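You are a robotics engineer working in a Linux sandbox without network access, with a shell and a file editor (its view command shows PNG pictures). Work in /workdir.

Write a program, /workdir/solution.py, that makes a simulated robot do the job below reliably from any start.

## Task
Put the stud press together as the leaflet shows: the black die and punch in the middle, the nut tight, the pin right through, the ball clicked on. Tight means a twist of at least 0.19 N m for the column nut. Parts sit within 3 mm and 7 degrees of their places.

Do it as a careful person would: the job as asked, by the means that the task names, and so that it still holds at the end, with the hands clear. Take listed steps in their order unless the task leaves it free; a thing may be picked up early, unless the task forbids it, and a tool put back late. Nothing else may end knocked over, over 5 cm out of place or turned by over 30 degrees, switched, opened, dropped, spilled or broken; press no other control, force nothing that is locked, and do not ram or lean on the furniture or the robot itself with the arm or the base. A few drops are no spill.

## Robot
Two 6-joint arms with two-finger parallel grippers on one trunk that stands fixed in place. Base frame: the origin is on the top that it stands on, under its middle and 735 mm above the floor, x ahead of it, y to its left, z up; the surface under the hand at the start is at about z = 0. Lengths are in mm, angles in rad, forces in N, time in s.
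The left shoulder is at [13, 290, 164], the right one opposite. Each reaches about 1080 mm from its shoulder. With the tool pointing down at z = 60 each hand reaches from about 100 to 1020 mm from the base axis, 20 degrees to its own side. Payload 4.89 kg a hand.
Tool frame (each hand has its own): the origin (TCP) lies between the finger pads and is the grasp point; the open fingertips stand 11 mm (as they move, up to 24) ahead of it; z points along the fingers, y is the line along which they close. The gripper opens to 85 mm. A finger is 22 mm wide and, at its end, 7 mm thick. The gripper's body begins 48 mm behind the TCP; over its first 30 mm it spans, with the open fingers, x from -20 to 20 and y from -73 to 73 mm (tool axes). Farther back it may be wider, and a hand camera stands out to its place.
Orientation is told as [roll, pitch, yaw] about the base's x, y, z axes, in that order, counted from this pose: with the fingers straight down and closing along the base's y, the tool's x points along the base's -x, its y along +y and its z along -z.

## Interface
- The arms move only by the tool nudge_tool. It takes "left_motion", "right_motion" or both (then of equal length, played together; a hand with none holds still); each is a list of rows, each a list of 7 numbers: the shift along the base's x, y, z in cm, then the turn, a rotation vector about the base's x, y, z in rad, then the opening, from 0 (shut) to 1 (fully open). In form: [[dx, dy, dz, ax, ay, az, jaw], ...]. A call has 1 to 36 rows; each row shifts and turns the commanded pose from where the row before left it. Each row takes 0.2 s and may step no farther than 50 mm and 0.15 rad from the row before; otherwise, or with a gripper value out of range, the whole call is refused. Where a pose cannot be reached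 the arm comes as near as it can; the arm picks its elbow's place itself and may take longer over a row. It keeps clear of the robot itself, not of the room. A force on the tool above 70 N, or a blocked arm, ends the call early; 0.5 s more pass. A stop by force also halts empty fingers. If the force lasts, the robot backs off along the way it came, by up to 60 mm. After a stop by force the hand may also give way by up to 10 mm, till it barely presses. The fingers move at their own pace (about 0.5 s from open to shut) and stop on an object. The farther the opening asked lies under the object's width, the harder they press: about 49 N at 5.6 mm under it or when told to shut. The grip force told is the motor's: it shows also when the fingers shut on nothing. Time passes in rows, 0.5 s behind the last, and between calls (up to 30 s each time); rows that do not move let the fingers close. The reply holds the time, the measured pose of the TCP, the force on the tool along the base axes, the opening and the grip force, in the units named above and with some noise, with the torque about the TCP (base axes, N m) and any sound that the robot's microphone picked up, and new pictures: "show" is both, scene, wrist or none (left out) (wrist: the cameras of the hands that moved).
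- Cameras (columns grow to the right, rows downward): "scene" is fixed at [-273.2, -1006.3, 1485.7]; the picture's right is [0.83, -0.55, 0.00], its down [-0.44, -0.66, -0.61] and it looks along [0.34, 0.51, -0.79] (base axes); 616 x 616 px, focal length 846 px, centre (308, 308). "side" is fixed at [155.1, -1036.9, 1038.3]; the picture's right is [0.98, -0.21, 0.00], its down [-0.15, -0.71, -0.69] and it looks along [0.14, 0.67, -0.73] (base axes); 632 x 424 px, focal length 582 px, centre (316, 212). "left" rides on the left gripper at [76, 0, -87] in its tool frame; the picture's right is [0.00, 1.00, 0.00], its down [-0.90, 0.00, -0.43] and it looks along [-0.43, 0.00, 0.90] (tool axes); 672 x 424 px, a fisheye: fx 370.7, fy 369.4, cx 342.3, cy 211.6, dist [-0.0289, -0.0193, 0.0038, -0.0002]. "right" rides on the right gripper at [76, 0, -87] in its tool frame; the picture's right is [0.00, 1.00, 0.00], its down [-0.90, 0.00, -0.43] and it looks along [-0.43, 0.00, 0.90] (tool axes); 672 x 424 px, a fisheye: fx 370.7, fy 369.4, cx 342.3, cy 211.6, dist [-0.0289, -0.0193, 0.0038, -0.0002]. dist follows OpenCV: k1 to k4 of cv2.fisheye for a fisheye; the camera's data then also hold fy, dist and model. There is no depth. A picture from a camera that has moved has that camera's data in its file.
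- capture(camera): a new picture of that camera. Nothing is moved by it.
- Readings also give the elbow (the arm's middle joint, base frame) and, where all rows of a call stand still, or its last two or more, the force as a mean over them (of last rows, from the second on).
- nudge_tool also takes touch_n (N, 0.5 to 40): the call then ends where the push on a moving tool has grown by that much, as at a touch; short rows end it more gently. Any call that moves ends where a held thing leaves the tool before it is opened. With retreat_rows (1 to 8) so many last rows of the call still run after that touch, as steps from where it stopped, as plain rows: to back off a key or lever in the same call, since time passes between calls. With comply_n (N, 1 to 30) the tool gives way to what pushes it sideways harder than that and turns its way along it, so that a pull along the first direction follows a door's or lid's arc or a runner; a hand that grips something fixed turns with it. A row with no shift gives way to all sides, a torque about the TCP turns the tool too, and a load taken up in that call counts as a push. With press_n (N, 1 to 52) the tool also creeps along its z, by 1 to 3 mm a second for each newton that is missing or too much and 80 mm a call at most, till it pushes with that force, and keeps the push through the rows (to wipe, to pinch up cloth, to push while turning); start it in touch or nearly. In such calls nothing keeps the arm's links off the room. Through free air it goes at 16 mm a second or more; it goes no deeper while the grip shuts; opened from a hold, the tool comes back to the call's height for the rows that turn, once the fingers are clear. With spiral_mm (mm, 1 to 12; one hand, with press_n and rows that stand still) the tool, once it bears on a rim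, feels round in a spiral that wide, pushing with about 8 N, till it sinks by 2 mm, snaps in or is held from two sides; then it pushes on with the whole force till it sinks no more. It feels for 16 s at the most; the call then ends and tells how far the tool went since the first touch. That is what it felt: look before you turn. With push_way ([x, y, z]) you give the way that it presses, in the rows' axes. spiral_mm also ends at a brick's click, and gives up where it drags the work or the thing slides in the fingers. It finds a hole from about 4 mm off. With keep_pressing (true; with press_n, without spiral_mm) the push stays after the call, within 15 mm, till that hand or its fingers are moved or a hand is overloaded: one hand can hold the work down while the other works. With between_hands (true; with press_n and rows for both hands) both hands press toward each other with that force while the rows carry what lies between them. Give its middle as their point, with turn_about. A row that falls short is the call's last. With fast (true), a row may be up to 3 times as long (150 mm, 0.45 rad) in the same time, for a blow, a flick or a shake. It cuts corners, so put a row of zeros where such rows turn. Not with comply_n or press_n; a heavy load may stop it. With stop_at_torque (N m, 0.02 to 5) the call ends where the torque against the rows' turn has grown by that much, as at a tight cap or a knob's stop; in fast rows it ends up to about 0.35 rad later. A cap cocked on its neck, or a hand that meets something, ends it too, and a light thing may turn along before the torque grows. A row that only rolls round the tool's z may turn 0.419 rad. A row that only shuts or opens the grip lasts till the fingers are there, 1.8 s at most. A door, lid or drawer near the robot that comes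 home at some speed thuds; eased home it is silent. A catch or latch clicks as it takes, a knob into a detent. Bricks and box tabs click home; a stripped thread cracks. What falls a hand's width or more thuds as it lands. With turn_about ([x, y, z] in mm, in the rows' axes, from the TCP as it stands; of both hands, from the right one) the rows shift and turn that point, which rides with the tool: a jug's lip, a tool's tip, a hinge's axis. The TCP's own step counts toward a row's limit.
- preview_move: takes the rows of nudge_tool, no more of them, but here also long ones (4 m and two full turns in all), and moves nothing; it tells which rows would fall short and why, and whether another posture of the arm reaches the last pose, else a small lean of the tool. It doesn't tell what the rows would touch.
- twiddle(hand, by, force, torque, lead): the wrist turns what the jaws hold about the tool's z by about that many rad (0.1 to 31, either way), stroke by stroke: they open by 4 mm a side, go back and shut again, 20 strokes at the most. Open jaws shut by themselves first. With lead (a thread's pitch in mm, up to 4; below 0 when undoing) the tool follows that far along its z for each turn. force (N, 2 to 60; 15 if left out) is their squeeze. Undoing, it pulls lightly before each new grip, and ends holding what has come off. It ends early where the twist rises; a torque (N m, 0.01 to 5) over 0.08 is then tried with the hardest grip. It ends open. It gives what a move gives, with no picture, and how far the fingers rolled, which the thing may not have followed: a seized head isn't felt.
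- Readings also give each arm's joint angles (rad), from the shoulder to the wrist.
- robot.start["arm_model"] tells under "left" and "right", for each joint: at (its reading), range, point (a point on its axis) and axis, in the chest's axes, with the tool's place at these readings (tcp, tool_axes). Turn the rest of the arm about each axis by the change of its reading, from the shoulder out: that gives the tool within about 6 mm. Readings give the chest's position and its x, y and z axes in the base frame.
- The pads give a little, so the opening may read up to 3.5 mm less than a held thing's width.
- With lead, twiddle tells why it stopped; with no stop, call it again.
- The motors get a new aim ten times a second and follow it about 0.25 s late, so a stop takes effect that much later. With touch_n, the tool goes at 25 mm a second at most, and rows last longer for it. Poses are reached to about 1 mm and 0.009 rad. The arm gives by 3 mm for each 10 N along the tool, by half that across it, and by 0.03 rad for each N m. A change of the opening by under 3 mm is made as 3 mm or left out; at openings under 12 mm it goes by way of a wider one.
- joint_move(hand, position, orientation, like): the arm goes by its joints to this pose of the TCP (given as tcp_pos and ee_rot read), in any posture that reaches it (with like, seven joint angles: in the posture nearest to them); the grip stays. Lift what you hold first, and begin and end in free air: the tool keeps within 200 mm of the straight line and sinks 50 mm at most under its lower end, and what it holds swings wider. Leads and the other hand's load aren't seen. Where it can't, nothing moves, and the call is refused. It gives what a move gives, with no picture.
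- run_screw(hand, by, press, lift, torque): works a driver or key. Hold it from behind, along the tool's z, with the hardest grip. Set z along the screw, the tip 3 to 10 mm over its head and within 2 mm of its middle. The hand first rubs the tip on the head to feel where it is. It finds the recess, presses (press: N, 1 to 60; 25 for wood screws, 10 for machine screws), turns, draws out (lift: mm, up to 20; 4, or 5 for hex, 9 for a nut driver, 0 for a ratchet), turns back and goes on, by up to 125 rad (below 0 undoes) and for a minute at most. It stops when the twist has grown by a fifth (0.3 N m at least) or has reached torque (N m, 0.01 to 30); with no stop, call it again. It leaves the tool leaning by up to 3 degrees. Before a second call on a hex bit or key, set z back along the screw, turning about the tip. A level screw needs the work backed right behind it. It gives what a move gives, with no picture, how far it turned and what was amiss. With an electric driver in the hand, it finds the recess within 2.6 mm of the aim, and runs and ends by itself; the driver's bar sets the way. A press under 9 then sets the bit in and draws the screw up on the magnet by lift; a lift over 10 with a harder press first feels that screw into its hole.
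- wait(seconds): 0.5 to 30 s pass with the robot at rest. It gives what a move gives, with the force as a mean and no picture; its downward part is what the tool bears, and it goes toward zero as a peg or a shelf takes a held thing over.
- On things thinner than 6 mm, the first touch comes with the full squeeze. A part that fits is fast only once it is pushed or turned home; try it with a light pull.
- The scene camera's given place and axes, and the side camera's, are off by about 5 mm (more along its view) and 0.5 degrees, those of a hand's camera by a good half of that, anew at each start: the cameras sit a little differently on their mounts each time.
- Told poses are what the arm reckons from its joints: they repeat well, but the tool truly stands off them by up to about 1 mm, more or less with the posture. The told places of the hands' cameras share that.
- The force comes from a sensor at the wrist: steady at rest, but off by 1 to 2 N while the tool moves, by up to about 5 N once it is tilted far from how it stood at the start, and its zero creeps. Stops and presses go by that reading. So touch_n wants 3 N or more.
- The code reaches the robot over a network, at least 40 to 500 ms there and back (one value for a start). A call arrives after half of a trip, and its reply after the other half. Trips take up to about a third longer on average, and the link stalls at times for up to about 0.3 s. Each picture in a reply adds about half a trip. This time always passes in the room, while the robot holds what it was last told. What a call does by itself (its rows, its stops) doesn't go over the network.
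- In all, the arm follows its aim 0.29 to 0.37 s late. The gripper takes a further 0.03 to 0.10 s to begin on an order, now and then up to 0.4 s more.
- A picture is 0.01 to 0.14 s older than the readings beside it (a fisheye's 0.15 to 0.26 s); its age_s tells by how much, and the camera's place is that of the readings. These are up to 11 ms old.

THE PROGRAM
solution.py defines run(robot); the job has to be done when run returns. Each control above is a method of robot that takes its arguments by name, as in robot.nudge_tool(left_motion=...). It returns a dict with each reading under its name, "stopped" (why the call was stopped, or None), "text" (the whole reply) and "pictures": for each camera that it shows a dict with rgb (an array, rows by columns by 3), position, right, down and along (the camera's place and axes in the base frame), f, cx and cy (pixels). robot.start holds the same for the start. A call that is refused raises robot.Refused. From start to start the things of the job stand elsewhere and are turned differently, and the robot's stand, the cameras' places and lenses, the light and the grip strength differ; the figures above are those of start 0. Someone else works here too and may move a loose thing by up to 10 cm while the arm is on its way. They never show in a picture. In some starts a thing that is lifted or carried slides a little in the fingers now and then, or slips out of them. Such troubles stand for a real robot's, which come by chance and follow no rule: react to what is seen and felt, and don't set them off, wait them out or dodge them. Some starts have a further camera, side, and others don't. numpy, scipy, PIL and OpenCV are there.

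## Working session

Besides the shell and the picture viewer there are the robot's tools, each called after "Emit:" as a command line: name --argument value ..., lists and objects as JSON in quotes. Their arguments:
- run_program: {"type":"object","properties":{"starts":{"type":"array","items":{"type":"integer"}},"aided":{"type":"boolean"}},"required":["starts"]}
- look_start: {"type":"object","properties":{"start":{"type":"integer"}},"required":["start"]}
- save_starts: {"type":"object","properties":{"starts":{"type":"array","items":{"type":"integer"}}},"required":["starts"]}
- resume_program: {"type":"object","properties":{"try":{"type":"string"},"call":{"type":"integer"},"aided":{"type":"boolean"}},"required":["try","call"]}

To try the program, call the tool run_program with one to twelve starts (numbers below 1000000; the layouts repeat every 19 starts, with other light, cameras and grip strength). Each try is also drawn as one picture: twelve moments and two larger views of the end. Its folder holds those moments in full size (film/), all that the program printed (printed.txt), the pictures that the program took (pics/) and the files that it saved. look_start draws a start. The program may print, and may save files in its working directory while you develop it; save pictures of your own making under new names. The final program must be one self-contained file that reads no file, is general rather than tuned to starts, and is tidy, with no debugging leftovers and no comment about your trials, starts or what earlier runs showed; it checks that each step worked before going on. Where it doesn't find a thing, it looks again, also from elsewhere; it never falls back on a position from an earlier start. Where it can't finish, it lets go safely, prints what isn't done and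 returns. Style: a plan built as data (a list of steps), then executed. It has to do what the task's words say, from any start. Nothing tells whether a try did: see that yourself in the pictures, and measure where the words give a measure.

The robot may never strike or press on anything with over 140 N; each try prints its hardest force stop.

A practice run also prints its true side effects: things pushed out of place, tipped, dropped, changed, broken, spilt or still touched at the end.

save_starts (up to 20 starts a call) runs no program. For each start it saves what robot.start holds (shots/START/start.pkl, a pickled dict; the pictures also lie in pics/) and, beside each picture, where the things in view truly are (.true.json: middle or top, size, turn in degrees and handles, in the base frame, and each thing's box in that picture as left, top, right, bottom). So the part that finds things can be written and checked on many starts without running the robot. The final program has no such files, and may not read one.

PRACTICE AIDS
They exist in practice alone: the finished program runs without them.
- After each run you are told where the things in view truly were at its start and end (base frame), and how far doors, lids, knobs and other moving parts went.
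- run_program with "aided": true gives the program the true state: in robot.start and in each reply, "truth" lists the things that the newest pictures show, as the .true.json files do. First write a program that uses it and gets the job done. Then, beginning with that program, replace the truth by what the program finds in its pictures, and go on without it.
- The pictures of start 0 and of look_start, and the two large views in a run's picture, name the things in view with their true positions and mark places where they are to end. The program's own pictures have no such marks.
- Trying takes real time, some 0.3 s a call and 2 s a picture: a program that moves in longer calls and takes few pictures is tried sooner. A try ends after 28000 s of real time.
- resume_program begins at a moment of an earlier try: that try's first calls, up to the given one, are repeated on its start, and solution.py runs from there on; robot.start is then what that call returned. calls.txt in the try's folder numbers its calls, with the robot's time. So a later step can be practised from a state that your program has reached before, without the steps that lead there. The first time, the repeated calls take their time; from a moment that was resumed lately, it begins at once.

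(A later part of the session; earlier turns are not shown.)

```bash
cd /workdir && cat src/d_vision.py src/e_finder.py
```

```text
# ---------------------------------------------------------------- pictures and fitting

def ramp(values, low, high):
    return np.clip((values - low) / (high - low), 0, 1)


def paint_share(colours, paint):
    """How likely each of these colours (log RGB, with the board's at 0) is that paint."""
    red, green, blue = np.moveaxis(colours, -1, 0)
    warm, yellow = red - green, green - blue
    if paint == "green":
        return ramp(yellow - warm, 0.1, 0.25) * ramp(-warm, 0.1, 0.2)
    if paint == "blue":
        return ramp(-yellow, 0.2, 0.32) * ramp(-warm, 0.1, 0.2)
    if paint == "yellow":
        return np.maximum(ramp(yellow, 0.28, 0.5), 0.6 * ramp(red, 0.35, 0.5) * ramp(yellow, -0.1, 0.1))
    if paint == "red":
        return ramp(warm - 0.25 * yellow, 0.2, 0.4)
    neutral = ramp(np.maximum(abs(warm + 0.04), abs(yellow + 0.06)), 0.36, 0.22)
    return neutral * (ramp(green, -0.5, -0.95) if paint == "black" else ramp(green, -1.05, -0.7))


def squared_slopes(image):
    """Gradients as squared vectors, so that light-dark and dark-light edges count alike."""
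    across, down = (np.atleast_3d(cv2.Scharr(image, cv2.CV_32F, *order)) / 32 for order in ((1, 0), (0, 1)))
    return np.dstack([(across ** 2 - down ** 2).sum(2), 2 * (across * down).sum(2)])


class View:
    """A picture from a hand's fisheye camera.  `screen` is the robot's own bulk as it stood."""

    def __init__(self, picture, arm, screen):
        axes = np.array([picture["right"], picture["down"], picture["along"]]).T
        self.told = pose(picture["position"], Rotation.from_matrix(axes).as_matrix())
        self.focal, self.centre = np.array([picture["f"], picture["fy"]]), np.array([picture["cx"], picture["cy"]])
        self.lens = np.array([*picture["dist"][::-1], 1.0])
        self.rgb, self.size = picture["rgb"], np.array(picture["rgb"].shape[1::-1])
        self.arm, self.screen = arm, screen
        self.camera = self.told @ arm.mount

    @property
    def eye(self):
        return self.camera[:3, 3]

    def moved(self, change):
        """The same view, with the camera and its screen moved in this way."""
        view = copy.copy(self)
        view.camera, view.screen = change @ self.camera, self.screen.at(change)
        return view

    def project(self, points, camera=None):
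        local = apply(inverse(self.camera if camera is None else camera), points)
        radial = np.maximum(norm(local[..., :2]), 1e-9)
        angle = np.minimum(np.arctan2(radial, local[..., 2]), 1.45)
        return local[..., :2] * (angle * np.polyval(self.lens, angle ** 2) / radial)[..., None] * self.focal + self.centre

    def rays(self, pixels):
        flat = (pixels - self.centre) / self.focal
        angle = radial = np.maximum(norm(flat), 1e-9)
        for _ in range(6):
            angle = radial / np.polyval(self.lens, angle ** 2)
        local = np.concatenate([flat * (np.sin(angle) / radial)[..., None], np.cos(angle)[..., None]], -1)
        return local @ self.camera[:3, :3].T

    def sample(self, image, pixels):
        pixels = pixels.astype(np.float32)
        return cv2.remap(image, pixels if pixels.ndim == 3 else pixels[None], None, cv2.INTER_LINEAR).reshape(
            pixels.shape[:-1] + image.shape[2:]) if pixels.size else np.zeros(pixels.shape[:-1] + image.shape[2:])

    def shows(self, points, others):
        """Which points lie in the picture and are hidden neither by the robot nor by the other bulk."""
        pixels, sight = self.project(points), self.eye - points
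        shown = ((pixels > 4) & (pixels < self.size - 5)).all(-1)
        if shown.any():
            middle, reach = points[shown].mean(0), norm(np.ptp(points[shown], axis=0)) / 2 + 12
            line = np.linspace(middle, self.eye, math.ceil(norm(middle - self.eye) / 20) + 1)
            bulk = self.screen + others
            bulk = bulk[bulk.distances(line).min(1) < reach]
            shown[shown] = bulk.hit(points[shown], unit(sight[shown]), 0.8) > norm(sight[shown]) - 12
        return shown

    @cached_property
    def free(self):
        """1 where the robot does not hide the view."""
        grid = np.stack(np.meshgrid(*(np.arange(3.5, side, 8) for side in self.size)), -1)
        rays = self.rays(grid).reshape(-1, 3)
        free = np.isinf(self.screen.hit(self.eye + 12 * rays, rays)).reshape(grid.shape[:2]).astype(np.float32)
        return cv2.resize(cv2.erode(free, np.ones((3, 3))), tuple(map(int, self.size)))

    def shade(self, rgb):
        """Log colours, counted from the board's."""
        return np.log((rgb + np.float32(8)) / np.float32(self.arm.tint + 8))

    def colours(self, blur):
        return self.shade(cv2.GaussianBlur(self.rgb.astype(np.float32), (0, 0), blur))

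    @cached_property
    def soft(self):
        return cv2.GaussianBlur(self.rgb, (0, 0), 1)

    @cached_property
    def slopes(self):
        return squared_slopes(cv2.GaussianBlur(np.log(self.rgb + np.float32(25)), (0, 0), 0.7))

    @cached_property
    def blue_slopes(self):
        mask = cv2.morphologyEx(paint_share(self.colours(1), "blue"), cv2.MORPH_CLOSE, np.ones((5, 5)))
        return squared_slopes(cv2.GaussianBlur(0.25 * mask, (0, 0), 1.2))

    def edges_near(self, slopes, pixels, normals, reach):
        """Offset and contrast of the likeliest edge along each normal."""
        offsets = np.arange(-reach - 0.5, reach + 0.6, 0.25)
        slopes = self.sample(slopes, pixels[:, None] + offsets[:, None] * normals[:, None])
        u, v = normals.T[..., None]
        contrast = np.sqrt(np.maximum(slopes[..., 0] * (u * u - v * v) + slopes[..., 1] * 2 * u * v, 0))
        contrast = ndimage.gaussian_filter1d(contrast, 2, axis=1, mode="nearest")
        before, here, after = contrast[:, :-2], contrast[:, 1:-1], contrast[:, 2:]
        merit = ((here >= before) & (here > after)) * np.sqrt(here) * np.exp(-1.4 * (offsets[1:-1] / reach) ** 2)
        best = np.arange(len(pixels)), merit.argmax(1)
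        bend = np.minimum(before[best] - 2 * here[best] + after[best], -1e-9)
        fraction = np.clip(0.5 * (before[best] - after[best]) / bend, -0.5, 0.5)
        return offsets[1:-1][best[1]] + 0.25 * fraction, here[best] * (merit[best] > 0)


def rarity(tangents):
    """Weights that let the few edges across a long part count against the many along it."""
    spread = tangents.T @ tangents / len(tangents)
    return 1 / (0.1 + np.einsum("ij,jk,ik->i", tangents, spread, tangents))


class Trace:
    """The outline of a shape in one view, matched to the picture's edges."""

    def __init__(self, view, shape, placing, others):
        points, tangents = shape.outline(apply(inverse(placing), view.eye))
        slant = norm(cross(tangents, unit(points - apply(inverse(placing), view.eye))))
        shown = view.shows(apply(placing, points), others) & (slant > 0.15)
        self.view, self.shape, self.points, self.tangents = view, shape, points[shown], tangents[shown]
        self.slopes = view.blue_slopes if shape.ribbed else view.slopes
        self.slop = 1 + shape.ribbed * 0.3 * view.focal[0] / norm(view.eye - placing[:3, 3])

    def match(self, placing, reach):
        pixels = self.view.project(apply(placing, self.points))
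        self.normals = unit(self.view.project(apply(placing, self.points + 0.1 * self.tangents)) - pixels) @ [[0, 1], [-1, 0]]
        self.offsets, contrast = self.view.edges_near(self.slopes, pixels, self.normals, reach * self.slop)
        if self.shape in (SPRING_SHAPE, KNOB_SHAPE):  # these look swollen or shrunk, depending on what lies behind them
            outward = np.sign(((pixels - self.view.project(apply(placing, self.shape.centre))) * self.normals).sum(1))
            self.offsets -= outward * np.clip(np.median(outward * self.offsets), -self.slop, self.slop)
        self.targets = pixels + self.offsets[:, None] * self.normals
        self.weights = np.clip((contrast - 0.008) / 0.03, 0, 1)
        return self

    def misses(self, placing, camera=None):
        return ((self.view.project(apply(placing, self.points), camera) - self.targets) * self.normals).sum(1) / self.slop

    @property
    def support(self):
        """For each point, how well an edge lies right under it."""
        return self.weights * np.exp(-0.5 * (self.offsets / self.slop / 1.2) ** 2)


def solve(misses, weights, values, leeway, scale):
    """Robust Gauss-Newton steps on `misses(values)`; each value is drawn towards 0 by its leeway."""
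    for _ in range(3):
        miss = misses(values)
        slope = np.stack([(misses(values + 1e-3 * change) - miss) / 1e-3 for change in np.diag(leeway)], 1)
        weighted = slope.T * weights / (1 + (miss / scale) ** 2) / scale ** 2
        pull = values / np.maximum(leeway, 1e-9)
        values = values - leeway * np.linalg.solve(weighted @ slope + np.eye(len(values)), weighted @ miss + pull)
    return values


def nudged(placing, values, about, axes=np.eye(3)):
    return shifted(turned(placing, turn(axes @ values[3:6]), about), axes @ values[:3])


def fit(shape, start, views, others, leeway, reaches=(5, 3.5, 2.5, 2, 1.5), axes=np.eye(3)):
    """The pose near `start` in which the shape's outline lies on the edges in the views.

    `leeway` tells how far it is expected to be shifted along, and turned about, each of the axes.
    """
    values, placing, about = np.zeros(6), start, apply(start, shape.centre)
    for number, reach in enumerate(reaches):
        if number % 2 == 0:
            traces = [trace for view in views if len((trace := Trace(view, shape, placing, others)).points) > 8]
        if not traces:
            break
        weights = np.concatenate([trace.match(placing, reach).weights * min(1, 40 / len(trace.points)) for trace in traces])
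        values = solve(lambda v: np.concatenate([trace.misses(nudged(start, v, about, axes)) for trace in traces]),
                       weights, values, np.array(leeway, float), 0.35 * reach)
        placing = nudged(start, values, about, axes)
    return placing


def edge_support(shape, placing, views, others):
    traces = [trace.match(placing, 2) for view in views if len((trace := Trace(view, shape, placing, others)).points) > 8]
    if not traces:
        return 0.0
    return np.average(np.concatenate([trace.support for trace in traces]),
                      weights=rarity(np.concatenate([trace.tangents for trace in traces])))


def calibrate(views, bench, others):
    """Where the camera truly sits on its hand, and where the bench stands, from views of the press's base."""
    traces = []
    for view in views:
        placing = fit(BASE_SHAPE, bench, [view], others, (6, 6, 6, 0.02, 0.02, 0.02), (12, 9, 6, 4, 3, 2, 1.5))
        traces.append(Trace(view, BASE_SHAPE, placing, others).match(placing, 1.5))

    def unpack(values):
        return nudged(np.eye(4), values[:6], np.zeros(3)), nudged(bench, values[6:], bench[:3, 3])

    def misses(values):
        mount, placing = unpack(values)
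        return np.concatenate([trace.misses(placing, trace.view.told @ mount) for trace in traces])

    weights = np.concatenate([trace.weights * 40 / len(trace.points) for trace in traces])
    values, leeway = np.zeros(12), np.array([3, 3, 4, 0.008, 0.008, 0.008, 20, 20, 0.7, 0, 0, 0.1])
    for scale in (8, 3, 1.5):
        values = solve(misses, weights, values, leeway, scale)
    return *unpack(values), np.average(np.abs(misses(values)), weights=weights)
# ---------------------------------------------------------------- finding things

class Volume:
    """What the views agree on in each cell of a box, outside the known things: level edges, and paints."""

    def __init__(self, views, low, high, cell, paints, known):
        self.low, self.pitch = np.array(low, float), np.array([cell, cell, 2 * cell])
        self.counts = np.ceil((high - self.low) / self.pitch / [4, 4, 1]).astype(int) * [4, 4, 1]
        self.strides = np.array([1, self.counts[0], self.counts[0] * self.counts[1]])
        size = tuple(map(int, self.counts[:2]))
        sparse = [np.arange(1.5, count, 4) for count in size]
        floor = self.low + np.stack([*np.meshgrid(*sparse), np.zeros((len(sparse[1]), len(sparse[0])))], -1) * cell
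        sums = np.zeros((3 + len(paints), *self.counts[::-1]), np.float32)
        for view in views:
            blur = max(0.7, 0.45 * cell * view.focal[0] / max(view.eye[2], norm(view.eye - floor).min()))
            image = np.dstack([view.colours(blur), view.free])
            for level, layer in enumerate(np.moveaxis(sums, 1, 0)):
                pixels = cv2.resize(view.project(floor + Z * level * self.pitch[2]).astype(np.float32), size)
                flat = view.sample(image, pixels)
                weight = cv2.erode(flat[..., 3], np.ones((3, 3)))
                left, top, width, height = cv2.boundingRect((weight > 0).astype(np.uint8))
                if min(width, height) < 3:
                    continue
                window = np.s_[top:top + height, left:left + width]
                colours = np.ascontiguousarray(flat[window][..., :3])
                along, across = (cv2.Sobel(colours, cv2.CV_32F, *order, scale=1 / 8) for order in ((1, 0), (0, 1)))
                a, b, c = (np.einsum("...i,...i", *pair) for pair in ((along, along), (across, across), (along, across)))
                shares = [paint_share(colours, paint) for paint in paints]
                for total, term in zip(layer, [1, (a - b) / (a + b + 0.003), 2 * c / (a + b + 0.003), *shares]):
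                    total[window] += weight[window] * term
        sums[1:] /= np.maximum(sums[0], 1.7)
        sums = sums.reshape(len(sums), -1)
        marked = np.flatnonzero(sum(abs(values) for values in sums[1:]) > 0.3)
        marked = marked[self.place(marked)[:, 2] > BOARD_TOP + 2]
        places = self.place(marked)
        for k in range(len(known.half)):
            sums[:, marked[known[k:k + 1].distance(places) < 1.5]] = 0
        self.edges, self.paints = sums[1:3], dict(zip(paints, sums[3:]))

    def place(self, cells):
        return self.low + np.asarray(cells)[..., None] // self.strides % self.counts * self.pitch

    def search(self, shape, paint, up, headings, heights):
        """The best (merit, pose) for each heading, with the shape's `up` up and its lowest point within `heights`."""
        tilt = turn_onto(up, Z)
        template = Template(shape, paint, tuple(unit(up)))
        coloured = paint in self.paints
        evidence = self.paints.get(paint)
        anchor = template.painted[0] if coloured else template.edges[0]
        first, last = np.clip(np.round((np.add(heights, anchor[2] - template.foot) - self.low[2]) / self.pitch[2]), 0, None).astype(int)
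        band = np.s_[first * self.strides[2]:(last + 1) * self.strides[2]]
        starts = band.start + np.flatnonzero((evidence[band] if coloured else np.hypot(*self.edges[:, band])) > 0.3)
        for angle in headings if len(starts) else ():
            spin, cells, merit = turn(Z * angle), starts, 0.0

            def read(values, points):
                offsets = np.round((points - anchor) @ spin.T / self.pitch).astype(int) @ self.strides
                return values.take(cells[:, None] + offsets, mode="clip")

            for chunk, keep in ((np.s_[:2], 0.25), (np.s_[2:8], 0.2), (np.s_[8:20], 0.2), (np.s_[20:], 1)):
                directions = 2 * (template.directions[chunk] + angle)
                merit = merit - sum(read(values, template.edges[chunk]) @ (wave(directions) * template.level[chunk])
                                    for values, wave in zip(self.edges, (np.cos, np.sin)))
                if coloured:
                    merit = merit + (read(evidence, template.painted[chunk]) - 0.6 * read(evidence, template.halo[chunk])).sum(1)
                count = min(len(cells), max(150, int(keep * len(cells))))
                best = np.argpartition(-merit, count - 1)[:count]
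                cells, merit = cells[best], merit[best]
            places, merit = self.place(cells[np.argsort(-merit)]), -np.sort(-merit)
            for _ in range(30 if len(headings) == 1 else 5):
                if not len(merit):
                    break
                yield merit[0] / Template.COUNT, pose(places[0] - spin @ anchor, spin @ tilt)
                apart = norm((places - places[0])[:, :2]) > 12
                places, merit = places[apart], merit[apart]


@lru_cache(maxsize=None)
class Template:
    """Samples of a shape as seen from above: on its edges, on its paint and just beside it."""
    COUNT = 60

    def __init__(self, shape, paint, up):
        tilt, pick = turn_onto(up, Z), np.random.default_rng(0).permutation

        def some(count):
            return np.resize(pick(count), self.COUNT)

        points, tangents = (values @ tilt.T for values in shape.outline(shape.centre + 2000 * np.array(up)))
        level = np.flatnonzero(abs(tangents[:, 2]) < 0.8)
        odds = rarity(tangents[level])
        level = np.random.default_rng(0).choice(level, self.COUNT, len(level) < self.COUNT, odds / odds.sum())
        self.edges, self.directions = points[level], np.arctan2(tangents[level, 1], tangents[level, 0])
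        self.level = norm(tangents[level, :2])
        points, normals, _ = shape.painted(paint)
        painted = points - 1.5 * normals
        self.painted = painted[some(len(painted))] @ tilt.T
        self.painted[0] = self.painted[(shape.bulk.distance(self.painted @ tilt) - 0.02 * self.painted[:, 2]).argmin()]
        halo = points + 6 * normals
        halo = halo[np.isinf(shape.bulk.hit(halo + 200 * np.array(up), -np.array([up]), -4))]
        self.halo, self.foot = halo[some(len(halo))] @ tilt.T, (shape.skin @ up).min()


def paint_support(shape, paint, placing, views, others):
    """How much of the shape's visible paint the views show where it should be."""
    faces = shape.painted(paint)
    points, normals, owners = (values[::1 + len(values) // 200] for values in faces)
    points, normals = apply(placing, points), normals @ placing[:3, :3].T
    seen, sums = np.zeros((2, len(shape.solids)))
    for view in views:
        shown = (normals * unit(view.eye - points)).sum(1) > 0.3
        shown[shown] = view.shows(points[shown], others + shape.bulk.at(placing))
        np.add.at(seen, owners[shown], 1)
        np.add.at(sums, owners[shown], paint_share(view.shade(view.sample(view.soft, view.project(points[shown]))), paint))
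    return math.exp(np.average(np.log((sums + 0.1) / (seen + 0.1)), weights=np.minimum(seen, 15))) if seen.any() else 0.0


def best_views(views, point, others, count=4):
    """The nearest few of the views that show the point, from directions well apart."""
    costs = {view: norm(view.eye - point) / 200 + norm(view.project(point) - view.centre) / 400
             for view in views if view.shows(point[None], others)[0]}
    chosen = []
    while costs and len(chosen) < count:
        chosen.append(min(costs, key=costs.get))
        costs = {view: cost + 2 * max(0, 0.6 - angle_between(view.eye - point, chosen[-1].eye - point))
                 for view, cost in costs.items() if view is not chosen[-1]}
    return chosen


def likeness(kind, placing, views, others):
    """From 0 to 1, how well the views show a part of this kind in this pose."""
    return edge_support(kind.shape, placing, views, others) * math.sqrt(paint_support(kind.shape, kind.paint, placing, views, others))


def refine(kind, guess, views, others):
    """Fits the part to the views again and again while that makes it likelier; gives (likeness, kind, pose)."""
    scale = np.mean([view.focal[0] / norm(view.eye - apply(guess, kind.shape.centre)) for view in views])
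    reach, best = scale * (2.5 + 0.04 * kind.shape.radius), (-1, kind, guess)
    for _ in range(3):
        placing = fit(kind.shape, best[2], views, others, (3, 3, 1.5, 0.1, 0.1, 0.1), np.geomspace(max(reach, 3), 1.6, 4))
        score = likeness(kind, placing, views, others) - 0.03 * max(0, kind.misfit(placing, others) - 1.5)
        gain, best = score - best[0], max(best, (score, kind, placing), key=lambda find: find[0])
        if gain < 0.02 or score < 0.2:
            break
    return best


def polish(find, views, others):
    """Tries a doubtful find leaning in other ways, and a fence slid along itself, for as long as that makes it likelier."""
    for _ in range(3):
        score, kind, placing = find
        if score < 0.72:
            guesses = [turned(placing, turn(0.17 * axis), apply(placing, kind.probes.mean(0))) for axis in circle(6)]
            guesses += [placing @ pose(Y * slide) for slide in (-30, -18, -8, 8, 18, 30) if kind is FENCE]
            find = max((refine(kind, guess, views, others) for guess in guesses), key=lambda find: find[0])
        if find[0] < score + 0.015:
            return score, kind, placing
    return find


def identify(wanted, views, low, high, others, cell, fallen=False, hints=(), effort=1):
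    """Finds parts of the wanted kinds in a box; gives a list of (likeness, kind, pose), the surest first."""
    known = others.near((low + high) / 2, norm(high - low) / 2)
    volume = Volume(views, low, high, cell, sorted({kind.paint for kind in wanted} - {"grey"}), known)
    finds = [refine(kind, placing, views, others) for kind, placing in hints]
    for kind in dict.fromkeys(wanted):
        guesses, tries = [], 4 * effort * (1 + wanted.count(kind))
        for up in kind.rests + kind.falls * fallen:
            count = 1 if kind.round and abs(up[2]) == 1 else max(16, round(np.pi * kind.shape.radius / cell))
            guesses += volume.search(kind.shape, kind.paint, up, steps(np.pi, 2 * np.pi / count), (-2, high[2] if fallen else 21))
        guesses.sort(key=lambda guess: -guess[0])
        rested = guesses[:2]
        for merit, guess in guesses[2:60 * tries]:
            sunk = kind.gaps(guess, others).min()
            if abs(sunk) < 11:
                guess = shifted(guess, -Z * sunk)
                rested.append((merit - 0.02 * abs(sunk) - 0.06 * kind.misfit(guess, others), guess))
            if len(rested) > 15 * tries:
                break
        tried = []
        for merit, guess in sorted(rested, key=lambda guess: -guess[0]):
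            centre = apply(guess, kind.shape.centre)
            near = [other for other in tried if norm(apply(other, kind.shape.centre) - centre) < 0.5 * kind.shape.radius + 6]
            if len(near) >= 4 or any(kind.apart(guess, other) < 0.15 * kind.shape.radius + 6 for other in near):
                continue
            tried.append(guess)
            chosen = best_views(views, centre, others[:0])
            if len(chosen) > 1:
                finds.append(refine(kind, guess, chosen, others))
            if len(tried) >= tries:
                break
    chosen, wanted, standing = [], list(wanted), others[others.centre[:, 0, 2] > BOARD_TOP]
    for find in sorted(finds, key=lambda find: -find[0] - 0.002 * min(find[1].shape.radius, 40)):
        _, kind, placing = find
        if kind in wanted and not kind.overlaps(placing, sum((other.shape.bulk.at(at) for _, other, at in chosen), standing)):
            chosen.append(polish(find, best_views(views, apply(placing, kind.shape.centre), others[:0]), others))
            wanted.remove(kind)
    return chosen
```

```bash
cd /workdir && sed -n 60,130p src/b_models.py; cat src/f_cell.py
```

```text
    + [box((COLUMN_X + 10.7 * side, COLUMN_X + 17.9 * side), (-10.7, 10.7), (0, 69.3), "grey") for side in SIDES],
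    [((0, y, 18), Z, 9.2) for y in STATIONS] + [((PIVOT_X, 18.3 * side, 60.8), Y, 4.4) for side in SIDES], spacing=3)
WASHER_SHAPE = Shape([post((0, 6.4), 16.6, "black")], [((0, 0, z), Z, 4.2) for z in (0, 6.4)], spacing=2)
NUT_SHAPE = Shape([post((0, 4.8), 8.3, "grey"), post((4.8, 14.6), 15.2, "grey")],
                  [((0, 0, z), Z, 4.1) for z in (0, 14.6)], spacing=2)
SPRING_SHAPE = Shape([post((0, 23.4), 8.0, "blue")], spacing=2, ribbed=True)
LEVER_SHAPE = Shape(
    [box((-7.2, 7.2), (-65.1, 65.1), (0, 12.3), "red"), box((7.2, 66.7), (-8.8, 8.8), (0, 17.7), "red"),
     rod((10, 0, 16), (HANDLE_X, 0, 59.5), 5, "red"), post((59.5, 79), 5, "red", at=(HANDLE_X, 0)),
     post((79, 92.3), 4.1, at=(HANDLE_X, 0))],
    [((PIVOT_X, 8.8 * side, 9.2), Y, 4.0) for side in SIDES], spacing=3)
PIN_SHAPE = Shape([post((0, 42), 3.8), post((42, 59.5), 10.1, "yellow")], spacing=2)
KNOB_FLAT = 13.3  # from the ball's centre to the flat round its hole
KNOB_SHAPE = Shape([ball((0, 0, KNOB_FLAT), 15.5, "black")], spacing=2)


def leaning(*angles):
    """Directions that lean from z by these angles."""
    return [(math.sin(angle), 0, math.cos(angle)) for angle in angles]


def half_turn(axis, about):
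    return turned(np.eye(4), turn(np.pi * axis), np.array(about, float))


def pinches(across, width, *centres):
    """Places where the fingers can take a part, as (middle, closing direction, width)."""
    return [(np.array(centre, float), across, width) for centre in centres]


def girths(width, *heights):
    return pinches(X, width, *(Z * height for height in heights))


@dataclass(eq=False)
class Kind:
    """A sort of part.  `rests` and `falls` are its directions that may point up: as laid out, and after a fall."""
    name: str
    shape: Shape
    paint: str
    rests: list
    falls: list
    pinches: list  # the best first
    round: bool = True  # it is the same however it is turned about its z
    twins: tuple = ()  # other turns that leave it the same

    @cached_property
    def symmetries(self):
        spins = np.arange(0, 2 * np.pi, np.pi / 12) if self.round else [0]
        return np.array([twin @ pose(rotation=turn(Z * spin)) for twin in (np.eye(4), *self.twins) for spin in spins])

    def apart(self, one, other):
        """How far points of the part lie from each other in these two poses."""
        ends = self.shape.centre + self.shape.radius * (np.array([Z, -Z]) if self.round else np.array([X, -X, Y, -Y, Z]))
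        return min(norm(apply(one, ends) - apply(other @ twin, ends)).max() for twin in (np.eye(4), *self.twins))

    @cached_property
    def probes(self):
        return self.shape.skin[::1 + len(self.shape.skin) // 700]

    def gaps(self, placing, others, points=None):
        """How far points of the part's skin are from the others; a thin stem may stand in anything round."""
        points = self.probes if points is None else points
        others = others.near(apply(placing, self.shape.centre), self.shape.radius + 15)
        distances = others.distances(apply(placing, points))
        distances[np.ix_(~others.flat[:, 0, 0], (norm(points[:, :2]) < 5) & self.round)] = 1e3
        return distances.min(0, initial=30)

    def overlaps(self, placing, others):
        points, normals, _ = self.shape.faces
        return self.gaps(placing, others, (points - 2.5 * normals)[::5]).min() < -1.5
# ---------------------------------------------------------------- moving about

UNKNOWN = Bulk.of([box((150, 900), (-900, 900), (-50, 200))])  # what is kept clear of until the bench is found
LOOSE_PARTS = Bulk.of([box((-200, 380), (-540, 600), (0, 100))])  # and until the parts are found
MEETING_PLACES = np.array(list(itertools.product((340, 440), (0, -170, 170), (170, 250, 340))), float)


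@dataclass(eq=False)
class Part:
    kind: Kind
    pose: np.ndarray  # where it was last known to be
    grip: "Grip" = None  # while it is in the fingers
    lost: bool = False
    fitted: object = None  # the step that has put it in its place
    setbacks: int = 0
    shunned: tuple = ()  # (arm, tool, setbacks so far) for each failure to get to the part or to its seat

    @property
    def middle(self):
        return apply(self.pose, self.kind.shape.centre)

    @property
    def bulk(self):
        return self.kind.shape.bulk.at(self.pose)


def ball_bulk(spheres):
    count = len(spheres)
    return Bulk(spheres[:, None, :3], np.tile(np.eye(3), (count, 1, 1)), np.tile(spheres[:, None, 3:], 3),
                np.zeros((count, 1, 3), bool))


def hand_bulk(opening):
    ends, rest = gripper(round(min(opening, OPEN)))
    return ends.bulk + rest.bulk


def hand_gap(opening, tool, obstacles, enough=30.0):
    return min(gap(shape, tool, obstacles, enough) for shape in gripper(round(opening)))


def looking(eye, target, yaw):
    """The tool's pose in which its camera stands at `eye` and has `target` a little clear of the fingers."""
    rotation = tool_rotation(unit(target - eye), yaw) @ turn(Y * 0.32)
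    return pose(eye - rotation @ CAMERA_MOUNT[:3, 3], rotation)


def waypoints(arm, start, goal):
    """Poses that a way between these two may lead through: over each of them, nearer to the shoulder and farther out."""
    halfway = arm.leg(start, goal, 60)
    for tool in (start, goal, halfway[len(halfway) // 2]):
        outward = unit((tool[:3, 3] - arm.root) * [1, 1, 0])
        for lift, out in itertools.product((0, 50, 100, 160, 230, 310), (0, 80, 200, -90)):
            if (lift or out) and tool[2, 3] + lift < 480:
                yield shifted(tool, lift * Z + out * outward)


class Cell:
    """The two arms, and what is known of the things around them."""

    def __init__(self, robot):
        self.robot, self.arms = robot, [Arm(robot, name) for name in HANDS]
        self.bench, self.parts, self.surveyed = None, [], False
        self.leaflet = leaflet_bulk(LEAFLET_PLAY)  # in the bench frame

    def other(self, arm):
        return self.arms[arm is self.arms[0]]

    def arms_for(self, point):
        """The arms, the one that is better placed for this point first."""
        return sorted(self.arms, key=lambda arm: abs(norm((point - arm.root)[:2]) - 300))

    def things(self, *but):
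        """All that is known to stand about, other than the robot and the parts named."""
        if self.bench is None:
            return CAMERA_POLE
        standing = [part.bulk for part in self.parts if not (part.grip or part.lost or part in but)]
        return sum(standing, (BOARD.bulk + HOLDERS + ROOM + self.leaflet).at(self.bench) + CAMERA_POLE)

    def obstacles(self):
        if self.surveyed:
            return self.things()
        return self.things() + (UNKNOWN if self.bench is None else LOOSE_PARTS.at(self.bench))

    @staticmethod
    def body(arm):
        """The arm as it stands, with its hand."""
        return ball_bulk(arm.posture(arm.tool).links) + hand_bulk(arm.width).at(arm.tool)

    def stance(self, arm, tool, obstacles, spare=0.08):
        """The arm's posture at this pose if its links are clear of the obstacles and of each other."""
        posture = arm.posture(tool, spare)
        if posture is None:
            return None
        pairs = ((posture.hand, posture.trunk, 36), (posture.wrist, posture.trunk, 29), (posture.hand, posture.forearm[:-2], 5),
                 (posture.spheres, self.other(arm).column, 36))
        if any(sphere_gap(some, others) < least + 100 * spare for some, others, least in pairs):
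            return None
        links = posture.links[9:]  # from above the shoulder on
        return posture if (obstacles.distance(links[:, :3]) - links[:, 3]).min() > 9 + 100 * spare else None

    @staticmethod
    def clearance(arm, tool, obstacles):
        """How near the hand and its load come to the obstacles."""
        if arm.load:
            return min(hand_gap(arm.load.grip.width, tool, obstacles), gap(arm.load.kind.shape, tool @ arm.load.grip.hold, obstacles))
        return hand_gap(arm.opening, tool, obstacles)

    def route(self, arm, goal, obstacles):
        """A short clear way to the goal, as (waypoints, postures on the way); None if there is none."""
        ends = arm.aim, goal
        tightest = [self.clearance(arm, end, obstacles) - 1.5 for end in ends]
        first_spare = next((spare for spare in (0.03, -0.02, -0.1, -0.2, -0.4) if self.stance(arm, arm.aim, obstacles, spare + 0.02)), -0.8)
        low_down = LOOSE_PARTS.at(np.eye(4) if self.bench is None else self.bench)

        def posture_at(tool):
            away = [norm((tool - end)[:2, 3]) + 60 * norm((tool - end)[:3, :3].ravel()) for end in ends]
            margin = min(18, *(room + 0.25 * distance for room, distance in zip(tightest, away)))
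            posture = self.stance(arm, tool, obstacles, min(0.03, first_spare + 0.0003 * away[0]))
            if posture and self.clearance(arm, tool, obstacles) >= margin:
                return posture if min(away) < 80 or self.clearance(arm, tool, low_down) > 0 else None
            return None

        @lru_cache(maxsize=None)
        def postures_on(first, last):
            tools = arm.leg(nodes[first], nodes[last], 20)[::-1]
            postures = list(itertools.takewhile(bool, (posture_at(tools[k]) for k in sorted(range(len(tools)), key=lambda k: k % 4))))
            if not postures:
                lengths[:, last] = np.inf
            if len(postures) < len(tools):
                lengths[first, last] = np.inf
            return postures

        nodes = [*ends, *waypoints(arm, *ends)]
        marks = np.array([[*node[:3, 3], *(250 * node[:3, 2]), 250 * arm.yaw_of(node)] for node in nodes])
        lengths = norm(marks[:, None] - marks) + 40
        for _ in range(400):
            previous, path = dijkstra(lengths, indices=0, return_predecessors=True)[1], [1]
            while path[0] > 0:
                path.insert(0, previous[path[0]])
            if path[0] < 0:
                break
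            legs = list(zip(path, path[1:]))
            if all(postures_on(*leg) and lengths[leg] < np.inf for leg in legs):
                return [nodes[k] for k in path[1:]], [posture for leg in legs for posture in postures_on(*leg)]
        return None

    def park(self, arm, spheres):
        """Move this arm to a resting place that is clear of the spheres."""
        obstacles = self.obstacles() + self.body(self.other(arm))
        for swing, reach in ((0.3, 400), (0.15, 400), (0, 380), (0.6, 380), (1.0, 380), (1.6, 380), (2.2, 380)):
            if self.bench is None and swing > 0:
                continue
            rotation = turn(Z * swing * arm.side)
            place = pose(arm.root + rotation @ [reach, arm.offset, 190], rotation @ DOWN)
            posture = self.stance(arm, place, obstacles)
            if posture and sphere_gap(posture.spheres, spheres) > 45 and (found := self.route(arm, place, obstacles)):
                arm.move(*found[0])
                return
        raise Blocked(f"the {arm.name} arm is in the way")

    def travel(self, arm, goal, then=(), show=False):
        """Go to the goal by a clear way; the other arm also makes room for the poses that are to follow."""
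        found, other = self.route(arm, goal, self.obstacles()), self.other(arm)
        if found is None:
            raise Blocked(f"no clear way for the {arm.name} arm")
        spheres = np.concatenate([posture.spheres for posture in found[1] + [arm.posture(tool) for tool in then]])
        if sphere_gap(other.posture(other.aim).spheres, spheres) < 45:
            self.park(other, spheres)
        arm.move(*found[0], show=show)

    def meetings(self, arm, offsets):
        """Yields poses for this arm, each with the one of the `offsets` from it that the other hand can then take."""
        other, things, offsets = self.other(arm), self.things(), np.array(offsets[::1 + 2 * (len(offsets) // 30)])
        rotations = np.array([tool_rotation(way, yaw) for way in sphere(110) if way[2] < 0.2 for yaw in steps(np.pi, np.pi / 6)])
        ways = rotations[:, None, :, 2], np.einsum("aij,bj->abi", rotations, offsets[:, :3, 2])
        costs = sum(np.arccos(-way[..., 2].clip(-1, 1)) ** 2 + 0.8 * hand.side * way[..., 1] + 9 * (way[..., 2] > 0.2)
                    for hand, way in zip((arm, other), ways))
        totals = costs.min(1)[:, None] + MEETING_PLACES[:, 2] / 300 + abs(MEETING_PLACES[:, 1]) / 1000

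        def leaves_room(posture, approach):
            partner = self.stance(other, approach, things)
            return partner and min(sphere_gap(partner.links, posture.spheres), sphere_gap(partner.hand, posture.links),
                                   self.clearance(other, approach, things)) > 25

        for rotation, place in zip(*np.unravel_index(np.argsort(totals, axis=None)[:4000], totals.shape)):
            tool = pose(MEETING_PLACES[place], rotations[rotation])
            posture = self.stance(arm, tool, things)
            if posture and all(self.stance(arm, place, things) and self.clearance(arm, place, things) > 25
                               for place in (tool, backed(tool, 50), backed(tool, 100))):
                for offset in offsets[np.argsort(costs[rotation])]:
                    if leaves_room(posture, tool @ offset) and leaves_room(posture, backed(tool @ offset, 110)):
                        yield tool, offset
                        break

    def meet(self, arm, offsets, standoff=0.0):
        """Bring the other hand to one of the `offsets` from this one, less the standoff, and take a picture."""
        other = self.other(arm)
        for tool, offset in itertools.islice(self.meetings(arm, offsets), 0, 50, 4):
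            if self.route(arm, tool, self.things()):
                self.travel(arm, tool)
                obstacles = self.things() + self.body(arm) + arm.load.kind.shape.bulk.at(tool @ arm.load.grip.hold)
                if found := self.route(other, backed(tool @ offset, 110), obstacles):
                    other.move(*found[0], backed(tool @ offset, standoff), show=True)
                    return offset
        raise Setback("the hands find no place to meet")

    def view(self, arm):
        screen = self.body(self.other(arm)) + ball_bulk(arm.posture(arm.tool).trunk) + hand_bulk(arm.width).at(arm.tool)
        if self.bench is not None:
            screen += (ROOM[1:] + self.leaflet if self.surveyed else ROOM[1:]).at(self.bench)
        return View(arm.picture(), arm, screen + CAMERA_POLE)

    def past_loads(self, view):
        """The view, for looking at other things than those in the fingers."""
        view.screen = sum((arm.load.kind.shape.bulk.at(arm.tool @ arm.load.grip.hold) for arm in self.arms if arm.load), view.screen)
        return view

    def look(self, arm, target, spots):
        """A view of the target from the first of the spots, given as (eye, yaw), that the hand can get to."""
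        obstacles = self.obstacles()
        tools = (looking(eye, target, yaw) for eye, yaw in spots)
        clear = (tool for tool in tools if self.stance(arm, tool, obstacles) and self.clearance(arm, tool, obstacles) > 25)
        for tool in itertools.islice(clear, 5):
            try:
                self.travel(arm, tool, show=True)
                return self.past_loads(self.view(arm))
            except Setback:
                continue
        return None

    def look_closely(self, target, size, earlier, things, pitch=0.7):
        """A slanting view of the target from near by, from another side than the earlier views."""
        for arm in self.arms_for(target):
            spots, outward = [], heading(target - arm.root)
            for distance, slant, swing in itertools.product((165, 200, 250, 320), (pitch, 0.6 * pitch), steps(2.7, 0.3)):
                sight = turn(Z * (outward + swing)) @ [math.sin(slant), 0, -math.cos(slant)]
                eye = target - (distance + size) * sight
                alike = sum(max(0, 0.85 - angle_between(sight, target - view.eye)) for view in earlier)
                hidden = things.hit(target[None] - 12 * sight, -sight[None], -4)[0] < distance
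                cost = distance / 100 + 2 * (pitch - slant) + 0.25 * abs(swing) + 4 * alike + 2 * hidden
                spots.append((cost + 0.15 * abs(outward + swing - arm.yaw_of(arm.aim)), eye, outward + swing))
            if view := self.look(arm, target, [spot[1:] for spot in sorted(spots, key=lambda spot: spot[0])]):
                return view
        raise Setback("no hand can get a close look")
```

```bash
cd /workdir && cat src/g_scene.py src/h_grips.py
```

```text
# ---------------------------------------------------------------- knowing where things are

SURVEY_SPOTS = ((-70, -120, 130), (20, 30, 130), (130, 170, 130), (130, 170, 370), (20, 30, 370), (-70, -120, 370))
SURVEY_DODGES = ((0, 0, 0), (40, 0, 0), (0, 50, 0), (40, 50, 0), (0, 0, -1.2), (0, 0, 1.2), (80, 50, 0), (120, 50, 0))
SURVEY_BOX = ((-280, -545, 0), (370, 590, 100))
SURE = 0.42  # the likeness from which a find is trusted


def find_base(cell):
    """The rough pose of the press's base, from the first two views that show it."""
    views = []
    for arm, (eye_y, target_y) in itertools.product(cell.arms, ((0, 0), (150, 30), (-130, -60), (300, 200))):
        eyes = [np.array([x, eye_y * arm.side, 400.0]) for x in (260, 320)]
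        if view := cell.look(arm, np.array([400.0, target_y * arm.side, 0]), [(eye, 0) for eye in eyes]):
            arm.tint = np.median(view.rgb[60:260, 140:540].reshape(-1, 3), 0)
            views = views[-2:] + [view]
        if len(views) > 1:
            volume = Volume(views, (120, -350, 0), np.array([600, 350, 100]), 4, ["green"], CAMERA_POLE)
            guesses = volume.search(BASE_SHAPE, "green", UP, steps(1, 0.05), (10, 12))
            merit, guess = max(guesses, key=lambda guess: guess[0], default=(0, None))
            if merit > 0.8:
                return fit(BASE_SHAPE, shifted(guess, -Z * guess[2, 3]), views, CAMERA_POLE, (6, 6, 0, 0, 0, 0.05), (10, 7, 5, 3))
    raise Setback("the base of the press is nowhere to be seen")


def get_bearings(cell):
    """Find the bench, and from it each camera's true place and the board's colour in it."""
    base = Part(BASE, find_base(cell), fitted=True)
    cell.parts, cell.bench, placings = [base], base.pose, []
    for arm in cell.arms:
        target, views = apply(cell.bench, (45, 0, 40)), []
        for distance, pitch, swing in ((380, 0.15, 0), (250, 0.55, -1.3), (240, 0.7, 0), (250, 0.55, 1.3)):
            sight = turn(Z * swing * arm.side) @ [math.sin(pitch), 0, -math.cos(pitch)]
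            views.append(cell.look(arm, target, [(target - (distance + more) * sight, swing * arm.side) for more in (0, 40, 80)]))
        views = [view for view in views if view]
        if len(views) < 2:
            raise Setback(f"the {arm.name} camera cannot get a view of the press")
        arm.mount, placing, miss = calibrate(views, cell.bench, cell.things(base))
        if miss > 1.5:
            raise Setback(f"the {arm.name} camera's views of the press do not agree")
        placings.append(placing)
        cell.bench = base.pose = np.mean(placings, 0)
        board = apply(cell.bench, list(itertools.product(range(-130, 180, 15), range(-400, 400, 15), [BOARD_TOP])))
        arm.tint = np.median(np.concatenate([view.sample(view.rgb, view.project(board[view.shows(board, cell.things())]))
                                             for view in views]), 0)


def find_leaflet(cell, views):
    """Narrow the room kept for the leaflet down to where it clearly stands, and screen it off in the views."""
    base, finds = cell.parts[0].bulk, []
    best = sorted(views, key=lambda view: -len(Trace(view, LEAFLET_FACE, cell.bench, base).points))[:6]
    for aside in steps(LEAFLET_PLAY, 12):
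        placing = fit(LEAFLET_FACE, cell.bench @ pose(Y * aside), best, base, (8, 8, 0.5, 0.002, 0.005, 0.03), (10, 7, 5, 3, 2))
        finds.append((edge_support(LEAFLET_FACE, placing, best, base), inverse(cell.bench) @ placing))
    support, placing = max(finds, key=lambda find: find[0])
    cell.leaflet = leaflet_bulk(max(abs(other[1, 3] - placing[1, 3]) for merit, other in finds if merit > support - 0.06)).at(placing)
    for view in views:
        view.screen += cell.leaflet.at(cell.bench)


def survey(cell, kit, height=390, fallen=False):
    """Look over the whole table for those parts of the kit whose places are not known."""
    views = []
    for arm, (eye_x, target_x, y) in itertools.product(cell.arms, SURVEY_SPOTS):
        spots = [(apply(cell.bench, (eye_x + ahead, (y - inward) * arm.side, height)), yaw * arm.side)
                 for ahead, inward, yaw in SURVEY_DODGES]
        views.append(cell.look(arm, apply(cell.bench, (target_x, 1.05 * y * arm.side, 0)), spots))
    views, corners = [view for view in views if view], apply(cell.bench, SURVEY_BOX)
    if not cell.surveyed:
        find_leaflet(cell, views)
    for least, rivals, effort in ((0.52, 1, 1), (0.15, 1 + fallen, 4)):
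        missing = list((Counter(kit) - Counter(part.kind for part in cell.parts)).elements())
        if missing:
            finds = identify(missing * rivals, views, *corners, cell.things(), 2.5, fallen, effort=effort)
            cell.parts += [Part(kind, placing) for score, kind, placing in finds if score > least]
    cell.surveyed = True


def settled(kind, placing, others):
    """The pose with the noise taken out of it: level if it nearly is, and resting on what it nearly touches."""
    for mask in ((0, 0, 1), (1, 1, 0)) if kind.round else np.eye(3):
        up = placing[:3, :3] @ (placing[2, :3] * mask)
        if angle_between(up, Z) * kind.shape.radius < 2:
            placing = turned(placing, turn_onto(up, Z), apply(placing, kind.shape.centre))
    lift = np.arange(-2.5, 2.6, 0.25)
    gaps = np.array([kind.gaps(shifted(placing, Z * height), others).min() for height in lift])
    return shifted(placing, Z * lift[gaps > 0][0]) if gaps[0] < 0 < gaps[-1] else placing


def examine(cell, part):
    """Find the part's pose anew from near by, and those of its neighbours.  Gives the views; none if it is not there."""
    kind, target, views = part.kind, part.middle, []
    top = target[2] + kind.shape.radius + 30
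    if part.lost:
        target = target - Z * (cell.things().hit(target[None], -Z[None])[0] - 12)
    for reach, least in ((110 if part.lost else 35, 0.58), (125, 0.52), (125, SURE)):
        for _ in range(1 if views else 2):
            views.append(cell.look_closely(target, 0.8 * kind.shape.radius + 50 * part.lost, views, cell.things(part)))
        for other in cell.parts:
            if not (other is part or other.fitted or other.lost) and other.bulk.distance(target[None])[0] < kind.shape.radius + 90:
                score, _, placing = refine(other.kind, other.pose, views, cell.things(other))
                other.pose = placing if score > SURE else other.pose
        span, level = (kind.shape.radius + reach) * np.array([1, 1, 0]), target * [1, 1, 0]
        finds = identify([kind], views[-3:], level - span, level + span + Z * max(top, 80), cell.things(part),
                         1.5 if span[0] < 85 else 2, reach > 100 or part.setbacks > 0, [(kind, part.pose)])
        if finds and finds[0][0] > least:
            part.pose, part.lost = settled(kind, finds[0][2], cell.things(part)), False
            return views if norm((part.middle - target)[:2]) < 30 else examine(cell, part)
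    return []


def hole_in_ball(views, centres, others, expected):
    """The direction of the ball's hole and True; or, if no view shows it, its likeliest direction and False."""
    ways, merit, seen = sphere(3000), np.zeros(3000), np.zeros(3000)
    first = unit(cross(ways, [0.6, 0.8, 0]))
    ring = circle(8)[:, :1, None] * first + circle(8)[:, 1:2, None] * cross(ways, first)
    for view, centre in zip(views, centres):
        mouths = centre + KNOB_FLAT * ways
        facing = ramp((unit(view.eye - mouths) * ways).sum(1), 0.15, 0.6) * view.shows(mouths, others)
        inside, around = (np.log(view.sample(view.soft, view.project(mouths + radius * ring)).mean(-1) + 6.0) for radius in (2.3, 6.3))
        merit += facing * (np.sort(around, 0)[1] - inside.mean(0) - 0.12)
        seen = np.maximum(seen, facing)
    if merit.max() > 0.12:
        near = ways @ ways[merit.argmax()] > 0.95
        return unit(np.maximum(merit - 0.6 * merit.max(), 0) * near @ ways), True
    odds = (1 - seen) ** 2 * np.exp(2 * ways @ expected)
    return ways[::10][(ramp(ways[::10] @ ways.T, 0.3, 0.9) @ odds).argmax()], False


def with_hole(placing, direction):
    """The ball's pose, turned so that its hole points this way."""
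    return turned(placing, turn_onto(-placing[:3, 2], direction), apply(placing, Z * KNOB_FLAT))


def examine_ball(cell, part, views):
    """Go round the lying ball until its hole is seen, or as much of it as can be."""
    centre, others = apply(part.pose, Z * KNOB_FLAT), cell.things(part)
    while True:
        direction, found = hole_in_ball(views, [centre] * len(views), others, -Z)
        if found or len(views) > 4:
            part.pose = with_hole(part.pose, direction)
            return
        views.append(cell.look_closely(centre, 10, views, others, pitch=1.0))


def seek(cell, kind, kit, seat):
    """A loose part of this kind, freshly seen from near by."""
    def awkwardness(part):
        return norm(part.pose[:3, 3] - seat[:3, 3]) > 25, part.setbacks, round(1 - abs(part.pose[2, 2]), 1), cell.parts.index(part)

    for height in (None, 330, 280, 400):
        if height:
            survey(cell, kit, height, fallen=True)
        for part in sorted((part for part in cell.parts if part.kind is kind and not part.fitted), key=awkwardness):
            if views := examine(cell, part):
                if kind is KNOB and norm(part.pose[:3, 3] - seat[:3, 3]) > 25:
                    examine_ball(cell, part, views)
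                return part
            cell.parts.remove(part)
    raise Missing(f"the {kind.name} is nowhere to be seen")


def measure_hold(cell, arm, view):
    """Find how the part truly sits in the fingers: about as it was gripped, unless it has clearly slid or swung."""
    part, tool, others = arm.load, arm.tool, cell.things()
    shape, across = part.kind.shape, tool[:3, 1]
    fall = unit(tool[2, 1] * across - Z)

    def trial(slide, swing):
        start = shifted(turned(tool @ part.grip.hold, turn(swing * across), apply(tool, Z * 16)), slide * fall)
        leeway = (0.8, 0.5, 2 if slide else 0.5, 0.003, 0.06 if swing else 0.008, 0.003)
        placing = fit(shape, start, [view], others, leeway, (9, 6, 4, 2.5, 2, 1.5), np.column_stack([cross(across, fall), across, fall]))
        return edge_support(shape, placing, [view], others) - 0.14 * bool(slide) - 0.08 * bool(swing), placing

    slips = [(slide, 0) for slide in (0, 2, 5, 9, -2, -5)] + [(1, swing) for swing in (-0.3, -0.12, 0.12, 0.3) if part.kind is not KNOB]
    support, placing = max((trial(*slip) for slip in slips), key=lambda find: find[0])
    if support > 0.25:
        part.grip = replace(part.grip, hold=inverse(tool) @ placing)


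def drift(cell, view, part):
    """The small move that takes a fitted part from its known pose to where this view shows it."""
    def trial(shift):
        placing = fit(shape, shifted(part.pose, shift), [view], others, (1.5, 1.5, 0.5, 0.001, 0.001, 0.008), (6, 4, 3, 2, 1.5))
        return edge_support(shape, placing, [view], others) - 0.008 * norm(shift), placing

    shape, others = part.kind.shape, cell.things(part)
    return max(map(trial, (0 * Z, *2.5 * circle(4))), key=lambda find: find[0])[1] @ inverse(part.pose)
# ---------------------------------------------------------------- choosing grips

SPREAD = 10.0  # how much wider than a part the fingers open
STANDOFF = 45.0  # the straight run of the open hand to a part and away from it
LIFT = 55.0
HOVER = 22.0  # the gap between a part and its seat while both are looked at
STEEPEST = 1.15  # how far the hand may lean to pick a part up
NO_WAY = (np.inf, None)


@dataclass
class Grip:
    hold: np.ndarray  # the part's pose in the tool frame
    width: float
    cost: float
    pinch: int
    central: bool


@lru_cache(maxsize=None)
def grips_on(kind):
    """All ways to have the pads on the kind's pinches: from any side, and more or less deep and off centre."""
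    grips = []
    for (rank, (middle, across, width)), side, lean in itertools.product(
            enumerate(kind.pinches), SIDES[kind.round:], np.arange(0, 2 * np.pi, np.pi / 12)):
        along = turn(across * lean) @ (-X if across[2] else -Z)
        rotation = np.column_stack([cross(side * across, along), side * across, along])
        for aside, depth in itertools.product((0, -4, 4, -7, 7), (2, 4, 6, 9, 13)):
            tool = pose(middle - rotation @ [aside, 0, fingertip(width) - depth], rotation)
            grips.append(Grip(inverse(tool), width, 0.3 * rank + 0.05 * abs(aside) + 1.6 / depth, rank, aside == 0))
    return grips


def cheapest(candidates, judge):
    """The cheapest (cost, result) that `judge` makes of the candidates, given as (least cost, item)."""
    best = NO_WAY
    for least, item in sorted(candidates, key=lambda candidate: candidate[0]):
        if least >= best[0] - 0.04:
            break
        best = min(best, judge(least, item), key=lambda outcome: outcome[0])
    return best


def tools_at(arm, kind, grip, placing, steepest):
    """Costs and poses of the tool that has this grip on a part in this pose."""
    tools = placing @ kind.symmetries @ inverse(grip.hold)
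    lean = np.arccos(-tools[:, 2, 2].clip(-1, 1))
    outward = unit((placing[:3, 3] - arm.root) * [1, 1, 0])
    return np.where(lean < steepest, lean ** 2 + 0.1 * (1 + tools[:, :3, 0] @ outward), np.inf), tools


def plan_reach(cell, arm, part, grip, placing, out, steepest, wanted):
    """(cost, tool) for taking or leaving the part in this pose, from which the shift `out` frees it."""
    costs, tools = tools_at(arm, part.kind, grip, placing, steepest)
    for hand, failed, setbacks in part.shunned:
        alike = (np.einsum("kij,ij->k", tools[:, :3, :3], failed[:3, :3]) > 2.8) & (norm((tools - failed)[:, :3, 3]) < 150)
        costs[alike] += np.inf if hand is arm and setbacks == part.setbacks else 1
    things = cell.things(part)
    around = things + part.kind.shape.bulk.at(placing)

    def crowding(room):
        return np.where(room > 0.5, 0.4 * np.maximum(wanted - room, 0), np.inf)

    def judge(_, k):
        tool, room = tools[k], wanted
        if not all(cell.stance(arm, place, things) for place in (tool, shifted(tool, out), backed(tool, STANDOFF))):
            return NO_WAY
        for share in (0, 0.33, 0.67, 1):
            room = min(room, hand_gap(grip.width + SPREAD, backed(tool, share * STANDOFF), around, wanted))
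            if room <= 0.5:
                return NO_WAY
            room = min(room, hand_gap(grip.width, shifted(tool, share * out), things, wanted))
        return costs[k] + crowding(room), tool

    corners = np.array([(x, side * (grip.width / 2 + y), fingertip(grip.width), 1)
                        for x in (-11, -4, 4, 11) for side in SIDES for y in (0, 6, 12)])
    corners = (corners @ tools.transpose(0, 2, 1))[..., :3]
    room = things.near(corners[0].mean(0), 70).distance(corners.reshape(-1, 3)).reshape(len(tools), -1).min(1)
    return cheapest(zip(costs + crowding(room), range(len(tools))), judge)


def plan_fit(cell, arm, part, grip, step):
    """(cost, (tool, how far short of its seat the part then is)) for fitting the part with this grip."""
    def judge(least, short):
        out = -step.way_in(cell) * (step.entry + HOVER - short)
        cost, tool = plan_reach(cell, arm, part, grip, step.home(cell, short), out, step.steepest, 2.0)
        return least + cost, (tool, short)

    return cheapest({0.06 * slack ** 2: step.rest + slack for slack in (0, step.slack / 2, step.slack)}.items(), judge)


def least_fit_cost(cell, arm, grip, step):
    return tools_at(arm, step.kind, grip, step.home(cell), step.steepest)[0].min()


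def plan_handover(cell, giver, part, held, step):
    """(cost, (grip, poses in the giver's tool frame)) for the other hand to take the part over and then fit it."""
    taker, holding = cell.other(giver), hand_bulk(held.width) + hand_bulk(held.width + SPREAD)
    loaded = holding + part.kind.shape.bulk.at(held.hold)

    def clear(grip, offset):
        return offset[2, 2] < 0.3 and all(
            hand_gap(grip.width, shifted(offset, Z * back), holding, 3) >= 3
            and hand_gap(grip.width + SPREAD, backed(offset, back), loaded, 3) >= 3 for back in (0, 15, 30, 50, 80))

    def judge(_, grip):
        offsets = [offset for offset in held.hold @ part.kind.symmetries @ inverse(grip.hold) if clear(grip, offset)]
        return (grip.cost + plan_fit(cell, taker, part, grip, step)[0], (grip, offsets)) if offsets else NO_WAY

    return cheapest([(grip.cost + least_fit_cost(cell, taker, grip, step), grip)
                     for grip in grips_on(part.kind) if grip.central], judge)


def picks_of(cell, part):
    """The grips that are not too steep for the lying part, as (least cost, (arm, grip, their own cost))."""
    reaching = {arm: 0.5 * rank + 3 * (norm((part.middle - cell.other(arm).root)[:2]) < 280)
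                for rank, arm in enumerate(cell.arms_for(part.middle))}
    picks = [(tools_at(arm, part.kind, grip, part.pose, STEEPEST)[0].min(), arm, grip, grip.cost + reaching[arm])
             for arm in cell.arms for grip in grips_on(part.kind)]
    return [(least + cost, (arm, grip, cost)) for least, arm, grip, cost in picks if least < np.inf]


def plan_pick(cell, part, arm, grip, cost):
    """(cost, (arm, grip, tool)) for picking the part up in this way."""
    more, tool = plan_reach(cell, arm, part, grip, part.pose, Z * LIFT, STEEPEST, 3.5)
    return cost + more, (arm, grip, tool)


def plain_picks(cell, part):
    """The best way to pick the part up by each of its pinches, whatever is to follow; the best of them first."""
    picks = picks_of(cell, part)
    bests = [cheapest([pick for pick in picks if pick[1][1].pinch == rank], lambda _, choice: plan_pick(cell, part, *choice))
             for rank in range(len(part.kind.pinches))]
    return [pick for cost, pick in sorted(bests, key=lambda best: best[0]) if pick]


def choose_pick(cell, part, step):
    """(arm, grip, tool): so that the part can be fitted at once, or else be handed over, or at least be moved."""
    def judge(_, choice):
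        cost, pick = plan_pick(cell, part, *choice)
        return (cost + plan_fit(cell, pick[0], part, pick[1], step)[0], pick) if cost < np.inf else NO_WAY

    direct = cheapest([(least + least_fit_cost(cell, *choice[:2], step), choice) for least, choice in picks_of(cell, part)], judge)[1]
    picks = [direct] if direct else plain_picks(cell, part)
    if len(picks) > 1:
        return next((pick for pick in picks if plan_handover(cell, pick[0], part, pick[1], step)[1]), picks[0])
    return picks[0] if picks else None
```

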